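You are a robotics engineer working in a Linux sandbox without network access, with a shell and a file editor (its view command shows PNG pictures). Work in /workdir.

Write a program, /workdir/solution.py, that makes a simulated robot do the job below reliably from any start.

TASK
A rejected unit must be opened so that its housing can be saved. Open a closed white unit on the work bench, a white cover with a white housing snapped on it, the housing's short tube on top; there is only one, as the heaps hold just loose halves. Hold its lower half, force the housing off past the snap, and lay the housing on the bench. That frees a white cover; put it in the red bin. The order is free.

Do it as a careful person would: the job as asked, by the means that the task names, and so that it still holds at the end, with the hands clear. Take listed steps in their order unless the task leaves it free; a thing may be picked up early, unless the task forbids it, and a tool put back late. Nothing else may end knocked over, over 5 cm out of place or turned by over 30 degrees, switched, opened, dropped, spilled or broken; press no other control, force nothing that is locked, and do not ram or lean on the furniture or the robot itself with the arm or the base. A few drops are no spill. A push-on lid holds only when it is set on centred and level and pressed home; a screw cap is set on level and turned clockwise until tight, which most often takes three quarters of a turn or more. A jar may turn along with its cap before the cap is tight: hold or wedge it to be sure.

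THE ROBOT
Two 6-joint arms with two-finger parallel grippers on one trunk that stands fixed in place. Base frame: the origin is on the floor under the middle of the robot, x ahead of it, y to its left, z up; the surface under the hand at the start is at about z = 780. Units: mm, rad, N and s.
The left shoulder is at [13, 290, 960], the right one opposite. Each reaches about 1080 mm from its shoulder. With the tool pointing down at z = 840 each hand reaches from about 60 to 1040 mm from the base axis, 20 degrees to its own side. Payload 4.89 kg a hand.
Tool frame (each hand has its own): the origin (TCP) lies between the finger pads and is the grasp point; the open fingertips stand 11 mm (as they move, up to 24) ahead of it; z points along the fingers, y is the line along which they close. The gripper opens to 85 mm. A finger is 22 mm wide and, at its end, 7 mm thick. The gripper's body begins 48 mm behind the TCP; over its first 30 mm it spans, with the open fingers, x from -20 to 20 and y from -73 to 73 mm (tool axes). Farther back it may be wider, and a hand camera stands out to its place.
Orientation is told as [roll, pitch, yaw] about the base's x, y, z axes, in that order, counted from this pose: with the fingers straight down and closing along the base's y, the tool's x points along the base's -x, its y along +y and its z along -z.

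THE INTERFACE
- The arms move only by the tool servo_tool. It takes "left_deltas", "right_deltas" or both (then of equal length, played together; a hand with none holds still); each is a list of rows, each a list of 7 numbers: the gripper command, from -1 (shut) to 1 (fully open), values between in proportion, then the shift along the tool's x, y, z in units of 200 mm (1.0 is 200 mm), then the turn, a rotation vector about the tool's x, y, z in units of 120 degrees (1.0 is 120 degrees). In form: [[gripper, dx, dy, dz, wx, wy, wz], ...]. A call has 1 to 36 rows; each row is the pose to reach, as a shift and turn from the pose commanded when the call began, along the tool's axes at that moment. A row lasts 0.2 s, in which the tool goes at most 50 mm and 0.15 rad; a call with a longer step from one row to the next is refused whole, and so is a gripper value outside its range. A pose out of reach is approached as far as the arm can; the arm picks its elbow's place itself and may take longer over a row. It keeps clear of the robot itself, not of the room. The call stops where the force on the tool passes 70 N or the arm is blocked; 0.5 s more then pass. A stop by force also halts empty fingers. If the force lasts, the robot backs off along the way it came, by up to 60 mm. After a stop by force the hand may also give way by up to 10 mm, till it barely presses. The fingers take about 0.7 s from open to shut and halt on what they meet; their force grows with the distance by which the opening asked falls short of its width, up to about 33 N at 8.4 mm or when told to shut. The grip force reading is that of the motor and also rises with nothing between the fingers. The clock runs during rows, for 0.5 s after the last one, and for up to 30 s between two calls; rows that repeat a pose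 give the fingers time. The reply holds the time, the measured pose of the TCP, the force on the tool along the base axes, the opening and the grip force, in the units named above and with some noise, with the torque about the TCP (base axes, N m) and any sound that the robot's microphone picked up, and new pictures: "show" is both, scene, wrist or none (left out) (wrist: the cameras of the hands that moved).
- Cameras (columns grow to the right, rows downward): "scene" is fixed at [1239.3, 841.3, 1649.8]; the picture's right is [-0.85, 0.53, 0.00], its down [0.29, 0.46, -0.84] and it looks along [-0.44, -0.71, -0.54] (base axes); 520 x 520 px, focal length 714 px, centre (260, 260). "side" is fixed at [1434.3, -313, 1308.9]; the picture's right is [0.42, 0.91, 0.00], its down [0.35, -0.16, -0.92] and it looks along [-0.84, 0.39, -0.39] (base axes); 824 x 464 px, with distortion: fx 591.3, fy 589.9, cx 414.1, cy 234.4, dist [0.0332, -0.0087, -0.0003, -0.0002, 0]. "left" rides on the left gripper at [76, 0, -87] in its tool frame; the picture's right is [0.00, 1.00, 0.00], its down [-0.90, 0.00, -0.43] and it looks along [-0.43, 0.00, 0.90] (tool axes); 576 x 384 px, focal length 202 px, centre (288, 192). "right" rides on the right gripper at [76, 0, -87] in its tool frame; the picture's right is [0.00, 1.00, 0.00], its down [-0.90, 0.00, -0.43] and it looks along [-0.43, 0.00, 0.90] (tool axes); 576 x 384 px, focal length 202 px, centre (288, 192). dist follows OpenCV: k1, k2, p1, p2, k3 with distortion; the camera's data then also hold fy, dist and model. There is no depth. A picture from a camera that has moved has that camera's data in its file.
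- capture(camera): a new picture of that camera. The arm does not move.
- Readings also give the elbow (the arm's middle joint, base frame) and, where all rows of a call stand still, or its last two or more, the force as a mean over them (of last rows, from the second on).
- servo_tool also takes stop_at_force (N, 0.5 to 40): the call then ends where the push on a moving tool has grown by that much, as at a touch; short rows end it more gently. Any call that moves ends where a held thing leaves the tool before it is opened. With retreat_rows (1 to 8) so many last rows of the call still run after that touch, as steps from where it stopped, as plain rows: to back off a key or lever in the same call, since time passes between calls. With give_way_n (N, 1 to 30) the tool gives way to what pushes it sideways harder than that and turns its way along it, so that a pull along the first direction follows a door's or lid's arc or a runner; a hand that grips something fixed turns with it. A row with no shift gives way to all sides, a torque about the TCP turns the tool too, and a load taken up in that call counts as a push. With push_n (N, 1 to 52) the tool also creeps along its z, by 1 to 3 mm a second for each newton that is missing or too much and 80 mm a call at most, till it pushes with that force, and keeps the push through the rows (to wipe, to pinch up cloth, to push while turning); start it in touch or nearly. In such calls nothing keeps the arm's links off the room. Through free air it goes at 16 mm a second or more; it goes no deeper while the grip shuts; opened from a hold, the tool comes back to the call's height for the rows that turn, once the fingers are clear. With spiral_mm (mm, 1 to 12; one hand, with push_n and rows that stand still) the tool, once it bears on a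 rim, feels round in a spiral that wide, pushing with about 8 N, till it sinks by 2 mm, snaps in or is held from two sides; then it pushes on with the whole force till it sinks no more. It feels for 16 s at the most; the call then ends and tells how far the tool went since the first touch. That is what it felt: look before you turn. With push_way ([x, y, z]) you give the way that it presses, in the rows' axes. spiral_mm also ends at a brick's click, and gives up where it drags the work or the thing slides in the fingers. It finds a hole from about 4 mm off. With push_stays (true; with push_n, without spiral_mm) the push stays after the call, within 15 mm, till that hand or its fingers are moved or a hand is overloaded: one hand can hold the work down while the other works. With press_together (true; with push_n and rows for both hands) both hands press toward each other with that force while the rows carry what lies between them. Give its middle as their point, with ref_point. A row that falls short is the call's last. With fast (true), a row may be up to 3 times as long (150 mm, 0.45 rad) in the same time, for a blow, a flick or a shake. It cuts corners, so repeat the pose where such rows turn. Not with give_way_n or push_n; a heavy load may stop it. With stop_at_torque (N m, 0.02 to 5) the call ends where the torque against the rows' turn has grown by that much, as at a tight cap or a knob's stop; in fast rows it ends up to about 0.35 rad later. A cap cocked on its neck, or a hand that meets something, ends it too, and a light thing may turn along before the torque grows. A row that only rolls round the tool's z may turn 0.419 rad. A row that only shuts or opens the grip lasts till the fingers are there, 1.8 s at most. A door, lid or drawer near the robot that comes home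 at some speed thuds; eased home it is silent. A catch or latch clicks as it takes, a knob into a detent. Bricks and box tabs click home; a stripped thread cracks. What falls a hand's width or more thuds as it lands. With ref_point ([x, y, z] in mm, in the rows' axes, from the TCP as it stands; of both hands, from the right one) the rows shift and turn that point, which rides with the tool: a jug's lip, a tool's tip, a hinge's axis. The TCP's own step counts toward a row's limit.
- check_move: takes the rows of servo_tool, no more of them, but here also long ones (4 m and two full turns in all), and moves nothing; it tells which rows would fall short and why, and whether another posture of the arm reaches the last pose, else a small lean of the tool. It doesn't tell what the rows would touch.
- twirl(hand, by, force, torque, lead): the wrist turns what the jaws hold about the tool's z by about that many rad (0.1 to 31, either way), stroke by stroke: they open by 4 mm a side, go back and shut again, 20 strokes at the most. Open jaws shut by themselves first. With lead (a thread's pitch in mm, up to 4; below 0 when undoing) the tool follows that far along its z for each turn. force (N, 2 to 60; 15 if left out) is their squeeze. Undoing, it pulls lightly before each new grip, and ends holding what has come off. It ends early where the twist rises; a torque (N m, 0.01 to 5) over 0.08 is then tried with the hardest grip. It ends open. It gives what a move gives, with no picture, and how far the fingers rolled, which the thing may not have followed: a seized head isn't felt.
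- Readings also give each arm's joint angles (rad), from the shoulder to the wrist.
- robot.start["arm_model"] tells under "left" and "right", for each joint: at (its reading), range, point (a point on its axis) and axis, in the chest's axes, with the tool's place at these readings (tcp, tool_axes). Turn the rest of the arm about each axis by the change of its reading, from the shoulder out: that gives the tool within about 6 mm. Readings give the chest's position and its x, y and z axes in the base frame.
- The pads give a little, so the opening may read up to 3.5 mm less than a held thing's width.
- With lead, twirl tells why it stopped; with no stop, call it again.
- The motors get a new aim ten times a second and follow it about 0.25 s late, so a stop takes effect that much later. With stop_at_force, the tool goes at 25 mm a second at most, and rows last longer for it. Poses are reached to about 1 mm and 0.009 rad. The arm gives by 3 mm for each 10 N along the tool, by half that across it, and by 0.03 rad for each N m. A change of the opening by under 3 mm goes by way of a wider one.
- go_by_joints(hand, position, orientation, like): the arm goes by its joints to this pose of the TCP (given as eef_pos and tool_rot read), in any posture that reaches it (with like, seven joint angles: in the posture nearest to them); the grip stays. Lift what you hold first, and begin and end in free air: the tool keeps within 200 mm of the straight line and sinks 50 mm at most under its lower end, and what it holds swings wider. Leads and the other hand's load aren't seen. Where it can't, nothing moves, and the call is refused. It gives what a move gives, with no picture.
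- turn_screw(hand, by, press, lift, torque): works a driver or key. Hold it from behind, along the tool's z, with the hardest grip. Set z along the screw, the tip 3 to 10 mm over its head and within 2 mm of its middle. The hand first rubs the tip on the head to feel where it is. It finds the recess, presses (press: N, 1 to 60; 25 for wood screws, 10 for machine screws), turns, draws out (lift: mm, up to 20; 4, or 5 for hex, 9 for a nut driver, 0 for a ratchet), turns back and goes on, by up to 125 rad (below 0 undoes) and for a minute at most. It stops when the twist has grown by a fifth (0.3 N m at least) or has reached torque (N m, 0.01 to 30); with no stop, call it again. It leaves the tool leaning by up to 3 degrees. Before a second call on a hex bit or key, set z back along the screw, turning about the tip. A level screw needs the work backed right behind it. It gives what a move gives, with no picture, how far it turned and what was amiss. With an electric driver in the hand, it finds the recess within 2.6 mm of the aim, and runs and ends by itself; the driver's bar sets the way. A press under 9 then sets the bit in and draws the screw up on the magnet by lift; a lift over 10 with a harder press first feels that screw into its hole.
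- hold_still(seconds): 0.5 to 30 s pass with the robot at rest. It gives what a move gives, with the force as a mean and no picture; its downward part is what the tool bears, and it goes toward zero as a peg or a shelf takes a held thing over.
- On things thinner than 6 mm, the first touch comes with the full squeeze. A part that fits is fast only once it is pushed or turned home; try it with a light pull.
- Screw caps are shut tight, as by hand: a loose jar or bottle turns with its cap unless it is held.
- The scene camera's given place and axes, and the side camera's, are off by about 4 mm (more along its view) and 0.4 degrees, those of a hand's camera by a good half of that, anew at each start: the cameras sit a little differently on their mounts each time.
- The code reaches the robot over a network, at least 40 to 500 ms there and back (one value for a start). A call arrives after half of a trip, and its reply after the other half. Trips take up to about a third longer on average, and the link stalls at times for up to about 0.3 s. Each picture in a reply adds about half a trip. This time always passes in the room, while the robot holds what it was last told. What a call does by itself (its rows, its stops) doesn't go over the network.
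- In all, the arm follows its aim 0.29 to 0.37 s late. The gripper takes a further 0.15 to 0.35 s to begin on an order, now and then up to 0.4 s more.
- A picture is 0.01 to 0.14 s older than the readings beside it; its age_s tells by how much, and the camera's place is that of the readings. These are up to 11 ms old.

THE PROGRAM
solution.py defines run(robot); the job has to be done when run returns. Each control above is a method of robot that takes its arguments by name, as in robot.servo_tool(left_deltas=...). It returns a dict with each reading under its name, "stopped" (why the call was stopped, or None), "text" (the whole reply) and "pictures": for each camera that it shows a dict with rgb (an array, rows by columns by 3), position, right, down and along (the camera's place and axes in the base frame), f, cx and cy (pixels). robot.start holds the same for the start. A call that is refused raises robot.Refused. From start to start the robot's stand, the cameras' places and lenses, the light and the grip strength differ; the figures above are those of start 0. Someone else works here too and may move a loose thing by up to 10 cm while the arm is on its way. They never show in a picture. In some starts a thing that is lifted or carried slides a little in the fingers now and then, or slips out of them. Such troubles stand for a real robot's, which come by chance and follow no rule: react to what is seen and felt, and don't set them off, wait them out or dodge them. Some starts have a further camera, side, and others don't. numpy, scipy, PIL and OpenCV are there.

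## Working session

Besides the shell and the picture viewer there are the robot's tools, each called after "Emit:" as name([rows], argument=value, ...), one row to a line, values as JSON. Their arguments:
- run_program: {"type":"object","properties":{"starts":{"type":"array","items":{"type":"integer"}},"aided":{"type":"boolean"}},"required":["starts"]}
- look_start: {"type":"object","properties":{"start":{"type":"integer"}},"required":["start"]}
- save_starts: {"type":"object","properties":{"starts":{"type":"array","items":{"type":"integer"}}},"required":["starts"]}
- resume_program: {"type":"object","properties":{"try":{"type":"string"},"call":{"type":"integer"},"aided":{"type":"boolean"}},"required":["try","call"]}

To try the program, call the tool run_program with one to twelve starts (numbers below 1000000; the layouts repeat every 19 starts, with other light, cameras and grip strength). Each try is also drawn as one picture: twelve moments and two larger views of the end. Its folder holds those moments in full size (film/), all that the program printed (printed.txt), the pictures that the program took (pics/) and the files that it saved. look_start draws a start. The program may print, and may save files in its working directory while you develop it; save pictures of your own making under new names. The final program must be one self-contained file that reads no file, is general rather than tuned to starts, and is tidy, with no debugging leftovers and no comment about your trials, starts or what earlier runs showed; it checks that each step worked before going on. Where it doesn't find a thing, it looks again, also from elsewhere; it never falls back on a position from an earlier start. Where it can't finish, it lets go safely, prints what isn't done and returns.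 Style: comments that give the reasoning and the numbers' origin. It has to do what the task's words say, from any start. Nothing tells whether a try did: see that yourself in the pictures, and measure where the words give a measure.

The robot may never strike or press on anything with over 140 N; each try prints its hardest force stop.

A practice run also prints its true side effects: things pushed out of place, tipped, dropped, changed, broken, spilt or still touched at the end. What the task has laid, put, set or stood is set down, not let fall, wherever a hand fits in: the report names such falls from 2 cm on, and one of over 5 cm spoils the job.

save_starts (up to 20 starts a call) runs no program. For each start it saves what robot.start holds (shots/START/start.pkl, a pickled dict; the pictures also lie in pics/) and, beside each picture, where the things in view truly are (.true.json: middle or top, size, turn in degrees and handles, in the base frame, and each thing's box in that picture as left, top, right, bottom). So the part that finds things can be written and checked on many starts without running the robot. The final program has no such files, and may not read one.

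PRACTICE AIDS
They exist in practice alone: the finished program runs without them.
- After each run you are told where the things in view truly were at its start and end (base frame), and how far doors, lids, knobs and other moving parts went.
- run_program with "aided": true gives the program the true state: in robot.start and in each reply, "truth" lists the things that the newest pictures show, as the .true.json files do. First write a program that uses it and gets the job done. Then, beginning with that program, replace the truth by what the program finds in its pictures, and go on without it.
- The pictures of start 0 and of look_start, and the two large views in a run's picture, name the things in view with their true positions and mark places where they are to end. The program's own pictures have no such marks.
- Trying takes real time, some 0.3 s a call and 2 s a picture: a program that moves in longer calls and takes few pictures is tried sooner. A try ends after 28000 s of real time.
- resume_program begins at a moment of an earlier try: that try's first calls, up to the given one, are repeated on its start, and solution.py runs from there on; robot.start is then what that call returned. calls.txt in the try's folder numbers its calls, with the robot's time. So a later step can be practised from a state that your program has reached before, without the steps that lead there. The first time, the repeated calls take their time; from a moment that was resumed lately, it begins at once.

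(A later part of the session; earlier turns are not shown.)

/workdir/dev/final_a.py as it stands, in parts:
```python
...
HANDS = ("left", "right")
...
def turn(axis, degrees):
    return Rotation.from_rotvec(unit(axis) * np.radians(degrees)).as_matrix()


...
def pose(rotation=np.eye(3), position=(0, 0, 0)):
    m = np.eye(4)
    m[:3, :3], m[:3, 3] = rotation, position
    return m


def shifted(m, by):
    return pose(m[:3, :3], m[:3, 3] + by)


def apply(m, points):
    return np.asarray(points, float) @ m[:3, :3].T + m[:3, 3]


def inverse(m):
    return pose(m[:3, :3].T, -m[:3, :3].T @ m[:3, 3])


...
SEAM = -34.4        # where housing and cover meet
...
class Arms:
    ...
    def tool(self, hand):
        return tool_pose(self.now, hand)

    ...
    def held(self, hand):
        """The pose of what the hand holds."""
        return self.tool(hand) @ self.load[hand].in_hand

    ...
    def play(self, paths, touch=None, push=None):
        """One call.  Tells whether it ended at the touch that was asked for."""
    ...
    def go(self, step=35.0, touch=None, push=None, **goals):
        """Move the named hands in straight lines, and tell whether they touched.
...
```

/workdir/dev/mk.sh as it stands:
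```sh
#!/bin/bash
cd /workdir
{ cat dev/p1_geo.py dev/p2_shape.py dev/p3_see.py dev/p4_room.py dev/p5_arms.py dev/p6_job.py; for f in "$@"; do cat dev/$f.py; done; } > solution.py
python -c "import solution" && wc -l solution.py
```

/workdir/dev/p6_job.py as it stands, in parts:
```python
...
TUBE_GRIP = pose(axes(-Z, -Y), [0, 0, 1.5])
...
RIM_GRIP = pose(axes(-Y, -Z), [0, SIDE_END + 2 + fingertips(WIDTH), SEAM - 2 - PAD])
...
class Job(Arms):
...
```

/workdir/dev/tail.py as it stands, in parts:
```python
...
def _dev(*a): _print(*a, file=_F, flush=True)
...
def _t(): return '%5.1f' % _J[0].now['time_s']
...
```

Emit:
run_program(starts=[110,113,109], aided=true)

```text
start 110: the program ran to its end; ended at 283 s after 154 calls; force stops 0; side effects: belt housing is still touched; picture: runs/034_start110/film.png
truly, at the start (base frame, mm): plastic cover middle [541.0, -157.0, 789.0], turned -89.0 degrees; reject bin middle [850.0, 115.0, 842.0], turned -90.0 degrees; spray bottle trigger middle [720.0, -353.0, 1005.0], turned to -0.0 degrees (shut 0.0, open 20.0); plastic housing middle [545.0, -147.0, 814.0], turned -89.0 degrees; spray bottle middle [720.0, -390.0, 915.0], turned -90.0 degrees; plastic cover middle [755.0, 367.0, 805.0], turned -71.0 degrees; plastic cover middle [800.0, 366.0, 809.0], turned -25.0 degrees; plastic cover middle [831.0, 435.0, 854.0], turned 115.0 degrees; plastic cover middle [774.0, 431.0, 802.0], turned -127.0 degrees; ink pad middle [729.0, -250.0, 784.0], turned -90.0 degrees
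truly, at the end (base frame, mm): plastic cover middle [498.0, -1.0, 842.0], turned -96.0 degrees; reject bin middle [850.0, 115.0, 842.0], turned -90.0 degrees; plastic housing middle [505.0, -16.0, 864.0], turned -96.0 degrees; empty tape core middle [680.0, 0.0, 785.0], turned -90.0 degrees; lot card middle [735.0, -105.0, 781.0], turned -87.0 degrees; rubber stamp middle [800.0, -10.0, 819.0], turned -90.0 degrees; ink pad middle [729.0, -250.0, 784.0], turned -90.0 degrees; ink pad lid middle [803.0, -250.0, 783.0], turned to -0.0 degrees (shut 180.0, open 0.0); spray bottle trigger middle [720.0, -353.0, 1005.0], turned to -0.0 degrees (shut 0.0, open 20.0); spray bottle middle [720.0, -390.0, 915.0], turned -90.0 degrees; plastic cover middle [755.0, 367.0, 805.0], turned -71.0 degrees
truly, parts that move: spray bottle trigger turns from 0 (shut) to 20 (open) degrees: -0 at the start, -0 to -0 on the way, -0 at the end; ink pad lid turns from 180 (shut) to 0 (open) degrees: -0 at the start, -0 to -0 on the way, -0 at the end
Setback: the cover slipped out of the left hand
Setback: the cover slipped out of the left hand
Setback: the cover slipped out of the left hand
Setback: the cover slipped out of the left hand

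start 113: the program ran to its end; ended at 813 s after 548 calls; force stops 0; side effects: belt cover is still touched; belt housing is still touched; picture: runs/034_start113/film.png
truly, at the start (base frame, mm): plastic cover middle [541.0, -157.0, 789.0], turned -89.0 degrees; reject bin middle [850.0, 115.0, 842.0], turned -90.0 degrees; spray bottle trigger middle [720.0, -353.0, 1005.0], turned to -0.0 degrees (shut 0.0, open 20.0); plastic housing middle [545.0, -147.0, 814.0], turned -89.0 degrees; spray bottle middle [720.0, -390.0, 915.0], turned -90.0 degrees; plastic cover middle [755.0, 367.0, 805.0], turned -71.0 degrees; ink pad middle [729.0, -250.0, 784.0], turned -90.0 degrees; plastic cover middle [800.0, 366.0, 809.0], turned -25.0 degrees; plastic cover middle [831.0, 435.0, 854.0], turned 115.0 degrees; plastic cover middle [774.0, 431.0, 802.0], turned -127.0 degrees; black pawl middle [829.0, 257.0, 782.0], turned -14.0 degrees; lot card middle [735.0, -105.0, 781.0], turned -87.0 degrees; black pawl middle [836.0, 283.0, 786.0], turned -158.0 degrees; black pawl middle [835.0, 271.0, 784.0], turned -79.0 degrees; black pawl middle [844.0, 259.0, 786.0], turned -135.0 degrees; empty tape core middle [680.0, 0.0, 785.0], turned -90.0 degrees
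truly, at the end (base frame, mm): plastic cover middle [504.0, 8.0, 833.0], turned -95.0 degrees; reject bin middle [850.0, 115.0, 842.0], turned -90.0 degrees; plastic housing middle [509.0, -14.0, 860.0], turned -96.0 degrees; empty tape core middle [680.0, 0.0, 785.0], turned -90.0 degrees; lot card middle [735.0, -105.0, 781.0], turned -87.0 degrees; rubber stamp middle [800.0, -10.0, 819.0], turned -90.0 degrees; ink pad middle [729.0, -250.0, 784.0], turned -90.0 degrees; ink pad lid middle [803.0, -250.0, 783.0], turned to -0.0 degrees (shut 180.0, open 0.0); black pawl middle [829.0, 257.0, 782.0], turned -14.0 degrees; spray bottle trigger middle [720.0, -353.0, 1005.0], turned to -0.0 degrees (shut 0.0, open 20.0); black pawl middle [844.0, 259.0, 786.0], turned -135.0 degrees; black pawl middle [835.0, 271.0, 784.0], turned -79.0 degrees; spray bottle middle [720.0, -390.0, 915.0], turned -90.0 degrees; black pawl middle [836.0, 283.0, 786.0], turned -158.0 degrees; plastic cover middle [755.0, 367.0, 805.0], turned -71.0 degrees; black pawl middle [848.0, 275.0, 782.0], turned -97.0 degrees
truly, parts that move: spray bottle trigger turns from 0 (shut) to 20 (open) degrees: -0 at the start, -0 to -0 on the way, -0 at the end; ink pad lid turns from 180 (shut) to 0 (open) degrees: -0 at the start, -0 to -0 on the way, -0 at the end
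Setback: the cover slipped out of the left hand
Setback: the cover slipped out of the left hand
Setback: the cover slipped out of the left hand
Setback: the cover slipped out of the left hand
Setback: the cover slipped out of the left hand
Setback: the cover slipped out of the left hand
Setback: the cover slipped out of the left hand
Setback: the cover slipped out of the left hand
Setback: the cover slipped out of the left hand
Setback: the cover slipped out of the left hand
Setback: the cover slipped out of the left hand
Setback: the unit sits badly in the fingers; taking it afresh
Setback: the cover slipped out of the left hand
Setback: the cover slipped out of the left hand
Setback: the cover slipped out of the left hand
Setback: the cover slipped out of the left hand
Setback: the cover slipped out of the left hand
Setback: the cover slipped out of the left hand
Setback: the cover slipped out of the left hand

start 109: the program ran to its end; ended at 62 s after 34 calls; force stops 0; side effects: belt cover is still touched; belt housing is still touched; picture: runs/034_start109/film.png
truly, at the start (base frame, mm): plastic cover middle [591.0, -157.0, 789.0], turned -89.0 degrees; reject bin middle [900.0, 115.0, 842.0], turned -90.0 degrees; spray bottle trigger middle [770.0, -354.0, 1005.0], turned to -0.0 degrees (shut 0.0, open 20.0); spray bottle middle [770.0, -390.0, 915.0], turned -90.0 degrees; plastic housing middle [595.0, -147.0, 814.0], turned -89.0 degrees; ink pad middle [779.0, -250.0, 784.0], turned -90.0 degrees; ink pad lid middle [853.0, -250.0, 783.0], turned to -0.0 degrees (shut 180.0, open 0.0)
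truly, at the end (base frame, mm): plastic cover middle [576.0, 13.0, 832.0], turned -90.0 degrees; reject bin middle [900.0, 115.0, 842.0], turned -90.0 degrees; plastic housing middle [576.0, -8.0, 861.0], turned -90.0 degrees; empty tape core middle [730.0, 0.0, 785.0], turned -90.0 degrees; lot card middle [785.0, -105.0, 781.0], turned -87.0 degrees; rubber stamp middle [850.0, -10.0, 819.0], turned -90.0 degrees; ink pad middle [779.0, -250.0, 784.0], turned -90.0 degrees; ink pad lid middle [853.0, -250.0, 783.0], turned to -0.0 degrees (shut 180.0, open 0.0); black pawl middle [879.0, 257.0, 782.0], turned -14.0 degrees; black pawl middle [890.0, 245.0, 788.0], turned -120.0 degrees; black pawl middle [901.0, 235.0, 786.0], turned -125.0 degrees; black pawl middle [894.0, 259.0, 786.0], turned -135.0 degrees; black pawl middle [885.0, 271.0, 784.0], turned -79.0 degrees; black pawl middle [913.0, 231.0, 785.0], turned -113.0 degrees; black pawl middle [903.0, 248.0, 782.0], turned 84.0 degrees; black pawl middle [886.0, 283.0, 786.0], turned -158.0 degrees
truly, parts that move: spray bottle trigger turns from 0 (shut) to 20 (open) degrees: -0 at the start, -0 to -0 on the way, -0 at the end; ink pad lid turns from 180 (shut) to 0 (open) degrees: -0 at the start, -0 to -0 on the way, -0 at the end; top bench drawer unit drawer slides from 0 (shut) to 455 (open) mm: 0 at the start, 0 to 0 on the way, 0 at the end
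```

```bash
cd /workdir; for s in 110 113 109; do echo "== $s"; grep -E 'pull|peel|miss|>>|lost' runs/034_start$s/dev.txt | cut -c1-200 | head -42; done
```

```text
== 110
 64.3 miss 0.7 tcp [  0.1   8.7 -48.3]
 65.9 pull F [ 0.9 -0.1 -5.1] TR [-4.1 -7.7 -0.9] TL [ 1.1  5.1 -4.8] rel [-0.4 -0.6  1.5] [ 1.2 -0.7 -0.4] 63.9 25.5 20.9 21.2 None
 67.6 pull F [  3.2   1.  -11.3] TR [  4.9 -11.4  -0.2] TL [-7.  -4.2 -0.2] rel [-0.4 -1.1  1.4] [ 1.6 -0.4 -0.3] 63.9 25.5 20.5 21.4 None
 69.2 peel F [ 2.   1.1 -9.5] TR [  1.8 -19.1   0.3] TL [-2.9  8.6 -2.7] rel [-0.3 -1.2  1.6] [ 1.8  0.1 -0.2] 63.9 25.5 21.1 20.0 None
 70.9 peel F [ 2.1  0.2 -9.6] TR [ -3.3 -24.7  -1.3] TL [-9.8 20.6 -0.3] rel [ 0.  -1.1  1.9] [ 1.5  0.9 -0.3] 63.9 25.5 21.4 20.3 None
 72.5 peel F [ 2.  -0.4 -9.3] TR [ -1.3 -27.6   0.1] TL [-10.8  15.6   1.7] rel [ 0.8 -1.2  2.3] [ 1.7  1.9 -0.3] 63.9 25.5 20.8 20.6 None
 74.2 peel F [  2.5   0.2 -10.6] TR [  6.7 -30.5  -1.4] TL [-10.8  20.6   1.1] rel [ 1.2 -1.1  2.8] [ 1.6  2.8 -0.3] 63.9 25.5 20.3 20.6 None
 75.8 peel F [ 2.5 -0.1 -9.1] TR [  2.6 -35.3  -2.2] TL [-7.7 24.8  1.2] rel [ 1.5 -1.3  3.1] [ 1.7  3.4 -0.3] 63.9 25.5 20.6 21.1 None
 77.4 lost {'cover': array([529.4,  11.4, 831.2])} stopped in row 3 (left hand): the held thing left the tool; the commanded pose is now the measured one
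 79.4 >> Setback: the cover slipped out of the left hand
110.7 miss 0.9 tcp [  0.2   8.9 -47.3]
112.3 pull F [ 0.6 -0.1 -6.7] TR [-2.  -4.2 -4.2] TL [-3.   2.8 -2.8] rel [ 0.3 -1.2  0.9] [ 1.2 -0.  -0.3] 63.9 25.5 20.5 20.2 None
114.0 pull F [  1.    0.3 -10.9] TR [-0.  -4.9 -2.1] TL [-9.  -1.4  0.1] rel [-0.1 -1.7  1.2] [ 1.5  0.1 -0.3] 63.9 25.5 21.0 20.6 None
115.6 peel F [  0.1  -0.4 -11. ] TR [ -0.  -12.    0.7] TL [-11.   11.3  -1.3] rel [ 0.1 -1.6  1.5] [ 1.7  0.5 -0.4] 63.9 25.5 20.6 20.6 None
117.3 peel F [-0.3 -0.3 -9.4] TR [ -0.  -20.5   2.1] TL [-7.  19.1 -3.5] rel [ 0.8 -2.   1.8] [ 1.8  1.5 -0.4] 63.9 25.5 21.1 20.6 None
118.9 peel F [-0.7 -0.1 -8.5] TR [  3.9 -15.6  -4.3] TL [-14.9  24.1   7.2] rel [ 1.2 -1.7  1.9] [ 1.5  2.2 -0.4] 63.9 25.5 20.8 20.9 None
120.6 peel F [-1.   0.1 -9.1] TR [  6.  -19.8   7. ] TL [-17.  22.  -2.] rel [ 2.1 -2.   2.7] [ 1.6  3.4 -0.3] 63.9 25.5 20.5 20.7 None
122.2 peel F [-0.7  0.3 -9. ] TR [ -0.1 -25.5   1.4] TL [-5.9 22.6  0. ] rel [ 2.3 -1.8  2.9] [ 1.7  4.2 -0.3] 63.9 25.5 20.2 20.4 None
123.8 lost {'cover': array([514.5,  13.3, 832.3])} stopped in row 3 (left hand): the held thing left the tool; the commanded pose is now the measured one
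125.8 >> Setback: the cover slipped out of the left hand
155.4 miss 1.9 tcp [  0.4   8.6 -48.3]
157.1 pull F [ 2.   0.3 -5.8] TR [ -4.9 -11.4  -1.3] TL [-2.  -1.4 -2.8] rel [ 0.1 -2.3  2.5] [1.3 0.4 0.1] 63.7 25.5 21.0 20.6 None
158.7 pull F [ 2.  -0.2 -9.8] TR [  0.1 -14.1   1.5] TL [-7.   1.3 -7. ] rel [ 0.2 -2.4  2.6] [1.5 0.5 0.1] 63.7 25.5 20.7 21.4 None
160.3 peel F [ 1.9  0.5 -9.8] TR [ -2.8 -25.5  -2.7] TL [-8.1 11.3 -0. ] rel [ 0.3 -2.6  2.6] [1.7 1.  0.1] 63.7 25.5 20.9 20.7 None
162.0 peel F [  2.2   0.6 -10.9] TR [  6.2 -31.8   0.8] TL [-13.1  18.3  -4.3] rel [ 0.8 -2.6  2.7] [1.6 2.  0.1] 63.7 25.5 21.2 20.8 None
163.6 peel F [ 0.7  0.9 -9.8] TR [  4.2 -33.2   2.3] TL [-5.2 27.5 -3.6] rel [ 1.3 -2.9  3. ] [1.7 2.7 0. ] 63.7 25.5 20.8 21.4 None
165.3 peel F [ 1.1 -0.1 -7.6] TR [  1.2 -36.    2.3] TL [-7.2 35.3  1.3] rel [ 1.4 -3.1  3.3] [1.6 3.3 0.1] 63.7 26.0 20.3 20.9 None
166.9 peel F [  0.6  -0.5 -10.3] TR [  0.2 -30.4  -0.6] TL [-11.2  26.1  -2.2] rel [ 2.5 -3.   4.3] [1.6 4.5 0.1] 63.7 26.0 20.6 20.4 None
168.6 lost {'cover': array([502.2,  13.2, 834.3])} stopped in row 3 (left hand): the held thing left the tool; the commanded pose is now the measured one
170.6 >> Setback: the cover slipped out of the left hand
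203.3 miss 2.0 tcp [ -0.2   9.7 -46.6]
205.0 pull F [-1.6 -1.5 -4.1] TR [-7.   5.6  1.5] TL [-2.   6.3  2.2] rel [ 0.5 -3.8  2. ] [1.2 0.5 0.3] 63.8 25.6 20.9 21.0 None
206.6 pull F [ -0.3  -2.5 -10.1] TR [-10.   -2.1  -2. ] TL [-14.    4.2   0.2] rel [ 0.4 -4.2  1.9] [1.4 0.5 0.3] 63.8 25.6 21.0 20.7 None
208.2 peel F [ -1.2  -1.5 -10.7] TR [ -6.  -13.5  -0.8] TL [-17.   14.8   3.8] rel [ 0.5 -4.2  2.1] [1.5 0.8 0.3] 63.8 25.6 21.1 21.1 None
209.9 peel F [-0.7 -1.4 -9.9] TR [ -2.9 -24.8  -0.9] TL [-12.1  26.1   3.8] rel [ 0.8 -4.2  2.2] [1.6 1.7 0.3] 63.8 25.6 20.7 20.8 None
211.6 peel F [-2.  -1.2 -8.7] TR [ -1.9 -29.   -2.3] TL [-16.1  35.2   7.5] rel [ 1.2 -3.9  2.6] [1.7 2.4 0.2] 63.8 25.6 21.1 20.4 None
213.2 peel F [-2.2 -0.4 -8.5] TR [ -0.9 -25.4  -3. ] TL [-10.1  39.5   6.1] rel [ 2.  -4.1  3. ] [1.8 3.3 0.3] 63.8 25.6 20.6 20.7 None
214.9 peel F [ -2.4  -0.3 -10.1] TR [  3.1 -28.3   1.2] TL [-15.1  33.9   3.2] rel [ 2.8 -4.1  3.6] [1.8 4.6 0.3] 63.8 25.6 20.8 21.1 None
216.5 peel F [-2.3  0.  -9.4] TR [ -2.8 -30.5   6.1] TL [-8.1 37.4  1.1] rel [ 3.2 -4.1  4.1] [1.8 5.4 0.3] 63.8 26.1 20.3 20.5 None
218.4 lost {'cover': array([501.1,  11.6, 832.7])} stopped in row 3 (left hand): the held thing left the tool; the commanded pose is now the measured one
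220.2 >> Setback: the cover slipped out of the left hand
252.4 miss 1.4 tcp [ -0.2   9.7 -47. ]
== 113
 54.7 miss 4.2 tcp [  0.5   9.2 -48. ]
 56.0 pull F [-2.3  1.3 -5.4] TR [  3.6  -4.  -19.9] TL [ 0.  17.5 13.6] rel [ 0.9 -2.2  1.6] [0.5 1.4 0.9] 63.9 25.4 20.4 21.0 None
 57.3 pull F [ -2.4   2.1 -10.3] TR [ 8.9 -3.3 -5.2] TL [-7.  13.2 10.9] rel [ 0.9 -2.8  1.5] [0.9 1.6 0.9] 63.9 25.4 20.6 20.8 None
 58.6 peel F [ -2.3   2.  -11. ] TR [13.1 -9.  -1.1] TL [-12.2  19.6   3.3] rel [ 1.2 -2.9  1.8] [1.  2.1 1. ] 63.9 25.4 20.1 20.9 None
 60.0 peel F [-2.4  2.2 -9. ] TR [  3.3 -16.9   1.2] TL [-7.1 14.7  3.8] rel [ 1.5 -3.   2.1] [0.6 3.  1.1] 63.9 25.4 20.7 21.0 None
 61.3 peel F [-1.7  0.2 -9. ] TR [  1.5 -20.6   7.6] TL [-9.5 26.1 -4.5] rel [ 2.  -3.1  2.4] [1.  3.7 1. ] 63.9 25.4 20.9 21.5 None
 62.5 lost {'cover': array([529.7,  15.4, 834.1])} stopped in row 3 (left hand): the held thing left the tool; the commanded pose is now the measured one
 64.3 >> Setback: the cover slipped out of the left hand
 91.4 miss 5.0 tcp [  0.3   9.3 -46.9]
 92.7 pull F [-1.9 -0.5 -3.7] TR [-5.1  9.2  2. ] TL [-2.   2.1  2.1] rel [ 0.9 -3.6  0.6] [0.3 0.9 1.1] 64.1 25.4 20.8 20.9 None
 94.0 pull F [ -0.1  -1.  -10.6] TR [-6.  -0.7 -0.8] TL [-14.   -3.6   0.6] rel [ 0.5 -3.6  0.6] [0.6 0.9 1.1] 64.1 25.4 20.8 20.4 None
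 95.3 peel F [  0.1  -1.4 -10.9] TR [ -6.9 -14.9  -2.1] TL [-12.1  12.7   1.2] rel [ 0.5 -3.6  0.6] [0.6 1.2 1. ] 64.1 25.4 20.5 20.8 None
 96.7 peel F [ -0.1  -1.6 -10.4] TR [ -4.9 -21.2  -1.3] TL [-14.1  21.9   0.4] rel [ 1.1 -3.4  1.2] [0.7 2.2 1.1] 64.1 25.4 21.7 20.6 None
 98.0 peel F [-2.2 -0.6 -9.2] TR [  3.1 -14.1   0.1] TL [-11.1  26.8  -0.3] rel [ 1.7 -3.8  1.6] [0.8 3.2 1.1] 64.1 25.4 21.0 21.0 None
 99.3 peel F [ -2.7   0.3 -10.4] TR [ -0.8 -13.5  -9.1] TL [-13.2  26.9   9.6] rel [ 2.4 -3.6  2.2] [0.8 4.2 1.2] 64.1 25.4 20.6 20.8 None
100.6 peel F [-3.3 -0.4 -8. ] TR [  3.  -12.7   7.2] TL [-15.2  28.9   1.8] rel [ 3.  -3.7  2.6] [0.6 4.8 1. ] 64.1 25.4 20.5 20.8 None
101.9 lost {'cover': array([509.5,   9. , 834.4])} stopped in row 3 (left hand): the held thing left the tool; the commanded pose is now the measured one
103.2 >> Setback: the cover slipped out of the left hand
127.7 miss 5.7 tcp [  0.3   9.4 -48. ]
129.0 pull F [-3.  -1.2 -6.1] TR [-9.1  5.5  1.3] TL [-4.1  8.4 -1.4] rel [ 0.3 -3.8  1.4] [0.8 0.1 2. ] 63.9 25.4 20.7 20.8 None
130.3 pull F [ -1.5  -1.3 -12.6] TR [-4.1  4.2 -0. ] TL [-15.1   5.4   1.3] rel [ 0.4 -3.7  1.5] [1.1 0.4 2. ] 63.9 25.4 21.4 21.2 None
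131.6 peel F [ -2.9  -0.5 -11.1] TR [-1.9 -6.4  2. ] TL [-16.4  18.8   3.5] rel [ 0.9 -3.2  1.5] [1.1 0.9 2. ] 63.9 25.4 20.8 20.6 None
132.9 peel F [-3.7 -0.3 -8.6] TR [  5.3 -14.7  -3.6] TL [-10.6  28.7   6.6] rel [ 0.9 -3.6  1.7] [1.1 1.4 2. ] 63.9 25.4 20.2 20.5 None
134.2 peel F [-4.1 -0.3 -8.6] TR [-0.8 -9.2 -0.8] TL [-10.5  28.8   3.7] rel [ 1.5 -3.5  2.3] [1.1 2.3 2. ] 63.9 25.4 20.7 21.0 None
135.5 peel F [-2.9 -1.5 -9.4] TR [ -1.8 -14.2  -0.2] TL [-13.5  26.6   5.8] rel [ 2.  -3.6  2.6] [1.2 3.4 1.9] 63.9 25.4 20.8 20.8 None
136.8 peel F [-3.3 -1.1 -8.9] TR [ -2.7 -12.7  -5.8] TL [-13.6  27.9  11.5] rel [ 2.8 -3.7  3.3] [1.1 4.4 2. ] 63.9 25.4 20.1 20.6 None
138.2 lost {'cover': array([494.7,   8.1, 835.2])} stopped in row 3 (left hand): the held thing left the tool; the commanded pose is now the measured one
140.0 >> Setback: the cover slipped out of the left hand
166.8 miss 6.0 tcp [  1.    9.7 -47.4]
168.1 pull F [-2.8 -0.6 -5. ] TR [-8.1  6.2  2.1] TL [-2.1  8.5 -0. ] rel [ 0.3 -3.6  2.6] [0.5 0.  3.3] 64.1 25.4 20.8 20.5 None
169.4 pull F [ -1.1  -0.8 -10.9] TR [-3.   1.4  1.4] TL [-9.   0.6  0.7] rel [ 0.  -4.   2.2] [0.8 0.1 3.2] 64.1 25.4 20.6 20.5 None
170.9 peel F [-2.5 -0.4 -9.2] TR [ 2.2 -9.1  2.2] TL [-9.3 20.4  3.4] rel [ 0.1 -3.6  2.2] [0.8 0.6 3.3] 64.1 25.4 21.0 20.6 None
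172.3 peel F [-2.8  0.  -8.7] TR [ -2.8 -12.1  -0.6] TL [-11.5  28.8  -0.8] rel [ 0.4 -3.5  2.2] [0.9 1.  3.2] 64.1 25.4 20.7 21.4 None
173.6 peel F [ -1.8  -0.3 -10. ] TR [ -4.7 -15.6   0.1] TL [-12.4  26.    6.2] rel [ 1.4 -4.   3.1] [1.2 2.4 3.2] 64.1 25.4 20.6 21.1 None
174.9 peel F [-3.3 -0.5 -9.7] TR [ 4.2 -9.1  2.2] TL [-17.4  23.1   0.6] rel [ 1.7 -3.6  3.5] [0.9 3.2 3.2] 64.1 25.4 20.4 21.2 None
176.2 peel F [-2.9 -0.6 -8.7] TR [  0.3 -17.   -1.3] TL [-11.5  32.4   4.1] rel [ 2.4 -3.4  3.7] [0.9 4.  3.1] 64.1 25.4 20.7 21.2 None
177.8 lost {'cover': array([478. ,   9.2, 834.7])} stopped in row 3 (left hand): the held thing left the tool; the commanded pose is now the measured one
179.3 >> Setback: the cover slipped out of the left hand
205.8 miss 5.6 tcp [  1.    9.4 -47.1]
207.1 pull F [-1.6 -0.2 -7.1] TR [-2.2  7.   0.1] TL [-5.   2.   2.2] rel [ 0.3 -3.5  2.2] [1.5 0.3 4.8] 63.9 25.4 21.2 21.0 None
208.5 pull F [ -3.9   0.9 -12.1] TR [3.8 6.4 3.6] TL [-8.3  9.7  2.9] rel [ 0.4 -4.1  2.3] [1.8 0.4 4.8] 63.9 25.4 20.4 20.5 None
209.8 peel F [ -3.2   0.1 -11.1] TR [ 1.1 -3.5  2.1] TL [-13.6  21.5   2.4] rel [ 0.5 -4.2  2.3] [2.  0.9 4.9] 63.9 25.4 20.7 20.8 None
== 109
 56.3 miss 2.1 tcp [ -0.5   9.3 -47.8]
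 57.7 pull F [ 2.5 -1.2 -3.6] TR [-10.1 -12.7   1.2] TL [ 0.  -2.1 -5. ] rel [ 0.1 -2.1  1. ] [ 0.6 -0.2 -0.5] 63.8 25.5 38.0 39.1 None
 59.1 pull F [ 2.5 -0.8 -8.4] TR [-10.1 -12.7   4. ] TL [ 0.   2.8 -1.4] rel [-0.  -2.3  0.9] [ 0.7 -0.1 -0.6] 63.8 25.5 38.2 39.2 None
 60.5 peel F [  1.7   0.5 -10.4] TR [ -4.1 -32.5   3.9] TL [-8.9 19.2 -3.4] rel [ 0.1 -2.3  1.1] [ 0.9  0.3 -0.6] 63.8 25.5 38.9 38.4 None
 62.0 peel F [ 0.2 -0.  -0.8] TR [ 0.  -1.4 -1.4] TL [-1.  -3.5 -0.7] rel [ 0.3 -2.2  9.4] [ 0.9  1.8 -0.9] 63.8 25.5 38.4 39.3 pop
```

```bash
cd /workdir; cat > dev/exp2.py <<'EOF'


def _pull(self, n):
    at = self.held("left")
    R = at[:3, :3].T
    home = {h: self.tool(h) for h in HANDS}
    def wrench():
        s = self.now
        F = -R @ s['right_mean force']
        c = apply(at, [0, 0, SEAM])
        TR = -(np.array(s['right_wrist_torque']) + np.cross(self.tool('right')[:3, 3] - c, s['right_mean force']) / 1000)
        TL = (np.array(s['left_wrist_torque']) + np.cross(self.tool('left')[:3, 3] - c, s['right_mean force']) / -1000)
        return F, R @ (TR + TL) / 2
    def log(tag):
        s = self.now
        F, M = wrench()
        rel = inverse(self.tool("left") @ inverse(RIM_GRIP)) @ self.tool("right") @ inverse(TUBE_GRIP)
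        _dev(_t(), tag, 'F', F, 'M', 100 * M, 'rel', rel[:3, 3], np.degrees(Rotation.from_matrix(rel[:3, :3]).as_rotvec()), s['left_opening'], s['right_opening'], s['left_grip_force'], s.get('heard'))
    def step(shift=np.zeros(3), axis=None, deg=0, tag=''):
        hinge = at @ pose(position=[0, 0, SEAM])
        goal = self.tool('right')
        if axis is not None: goal = hinge @ pose(turn(axis, deg)) @ inverse(hinge) @ goal
        self.play({"right": [shifted(goal, R.T @ shift)] * 4}); log(tag)
    def close():
        self.go(step=4.0, right=shifted(home['right'], 2 * n)); self.go(step=4.0, **home)
        for k in range(9):
            step(-4 * Z, tag='  close')
            if self.now.get('heard'): break
        for k in range(2):
            F, M = wrench(); step(-0.6 * F * [0.6, 0.6, 1], tag='  relax')
        self.heard_pop = False
    def test(name, f0, axis, deg):
        step(tag=name)
        F, M = wrench()
        for k in range(24):
            if self.heard_pop: break
            F, M = wrench()
            lat = -0.3 * F * [1, 1, 0]
            if axis is None: step(lat + (3 if F[2] < 8 else 0.8) * Z, tag=name)
            elif abs(F[2] - f0) > 2.5: step(lat + np.clip(0.7 * (f0 - F[2]), -4, 4) * Z, tag=name)
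            else: step(lat + 0.5 * (f0 - F[2]) * Z, axis, deg, tag=name)
            if np.abs(wrench()[1]).max() > 0.75: break
        close()
    try:
        test('straight', 0, None, 0)
        test('peelY10', 10, Y, 0.4)
        test('straight', 0, None, 0)
        test('peelY5', 5, Y, -0.5)
        test('peelX+', 10, X, 0.4)
        test('peelX-', 10, X, -0.4)
        test('twist', 10, Z, 0.5)
    finally:
        raise SystemExit
Job.pull = _pull
EOF
dev/mk.sh tail exp2
```

```text
1407 solution.py
```

Emit:
run_program(starts=[109,50], aided=true)

```text
start 109: the program ran to its end; ended at 448 s after 262 calls; force stops 0; side effects: belt housing is still touched; plastic cover was let fall 4 cm into its place; picture: runs/035_start109/film.png
truly, at the start (base frame, mm): plastic cover middle [591.0, -157.0, 789.0], turned -89.0 degrees; reject bin middle [900.0, 115.0, 842.0], turned -90.0 degrees; spray bottle trigger middle [770.0, -354.0, 1005.0], turned to -0.0 degrees (shut 0.0, open 20.0); spray bottle middle [770.0, -390.0, 915.0], turned -90.0 degrees; plastic housing middle [595.0, -147.0, 814.0], turned -89.0 degrees; ink pad middle [779.0, -250.0, 784.0], turned -90.0 degrees; ink pad lid middle [853.0, -250.0, 783.0], turned to -0.0 degrees (shut 180.0, open 0.0)
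truly, at the end (base frame, mm): plastic cover middle [580.0, 38.0, 789.0], turned -91.0 degrees; reject bin middle [900.0, 115.0, 842.0], turned -90.0 degrees; plastic housing middle [576.0, 2.0, 852.0], turned -90.0 degrees; empty tape core middle [730.0, 0.0, 785.0], turned -90.0 degrees; lot card middle [785.0, -105.0, 781.0], turned -87.0 degrees; rubber stamp middle [850.0, -10.0, 819.0], turned -90.0 degrees; ink pad middle [779.0, -250.0, 784.0], turned -90.0 degrees; ink pad lid middle [853.0, -250.0, 783.0], turned to -0.0 degrees (shut 180.0, open 0.0); black pawl middle [879.0, 257.0, 782.0], turned -14.0 degrees; black pawl middle [890.0, 245.0, 788.0], turned -120.0 degrees; black pawl middle [901.0, 235.0, 786.0], turned -125.0 degrees; black pawl middle [894.0, 259.0, 786.0], turned -135.0 degrees; black pawl middle [885.0, 271.0, 784.0], turned -79.0 degrees; black pawl middle [913.0, 231.0, 785.0], turned -113.0 degrees; black pawl middle [903.0, 248.0, 782.0], turned 84.0 degrees; black pawl middle [886.0, 283.0, 786.0], turned -158.0 degrees
truly, parts that move: spray bottle trigger turns from 0 (shut) to 20 (open) degrees: -0 at the start, -0 to -0 on the way, -0 at the end; ink pad lid turns from 180 (shut) to 0 (open) degrees: -0 at the start, -0 to -0 on the way, -0 at the end; top bench drawer unit drawer slides from 0 (shut) to 455 (open) mm: 0 at the start, 0 to 0 on the way, 0 at the end

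start 50: the program ran to its end; ended at 483 s after 264 calls; force stops 0; side effects: belt housing is still touched; picture: runs/035_start50/film.png
truly, at the start (base frame, mm): plastic cover middle [591.0, -157.0, 789.0], turned -89.0 degrees; reject bin middle [900.0, 115.0, 842.0], turned -90.0 degrees; spray bottle trigger middle [770.0, -354.0, 1005.0], turned to -0.0 degrees (shut 0.0, open 20.0); plastic housing middle [595.0, -147.0, 814.0], turned -89.0 degrees; empty tape core middle [730.0, 0.0, 785.0], turned -90.0 degrees
truly, at the end (base frame, mm): plastic cover middle [547.0, 23.0, 789.0], turned -101.0 degrees; reject bin middle [900.0, 115.0, 842.0], turned -90.0 degrees; plastic housing middle [577.0, -4.0, 854.0], turned -93.0 degrees; empty tape core middle [730.0, 0.0, 785.0], turned -90.0 degrees; lot card middle [785.0, -105.0, 781.0], turned -87.0 degrees; rubber stamp middle [850.0, -10.0, 819.0], turned -90.0 degrees; ink pad middle [779.0, -250.0, 784.0], turned -90.0 degrees; ink pad lid middle [853.0, -250.0, 783.0], turned to -0.0 degrees (shut 180.0, open 0.0); black pawl middle [879.0, 257.0, 782.0], turned -14.0 degrees; black pawl middle [890.0, 245.0, 788.0], turned -120.0 degrees; black pawl middle [901.0, 235.0, 786.0], turned -125.0 degrees; black pawl middle [894.0, 259.0, 786.0], turned -135.0 degrees; black pawl middle [885.0, 271.0, 784.0], turned -79.0 degrees; black pawl middle [913.0, 231.0, 785.0], turned -113.0 degrees; black pawl middle [886.0, 283.0, 786.0], turned -158.0 degrees; black pawl middle [926.0, 229.0, 783.0], turned 125.0 degrees
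truly, parts that move: spray bottle trigger turns from 0 (shut) to 20 (open) degrees: -0 at the start, -0 to -0 on the way, -0 at the end; ink pad lid turns from 180 (shut) to 0 (open) degrees: -0 at the start, -0 to -0 on the way, -0 at the end; top bench drawer unit drawer slides from 0 (shut) to 455 (open) mm: 0 at the start, 0 to 0 on the way, 0 at the end
```

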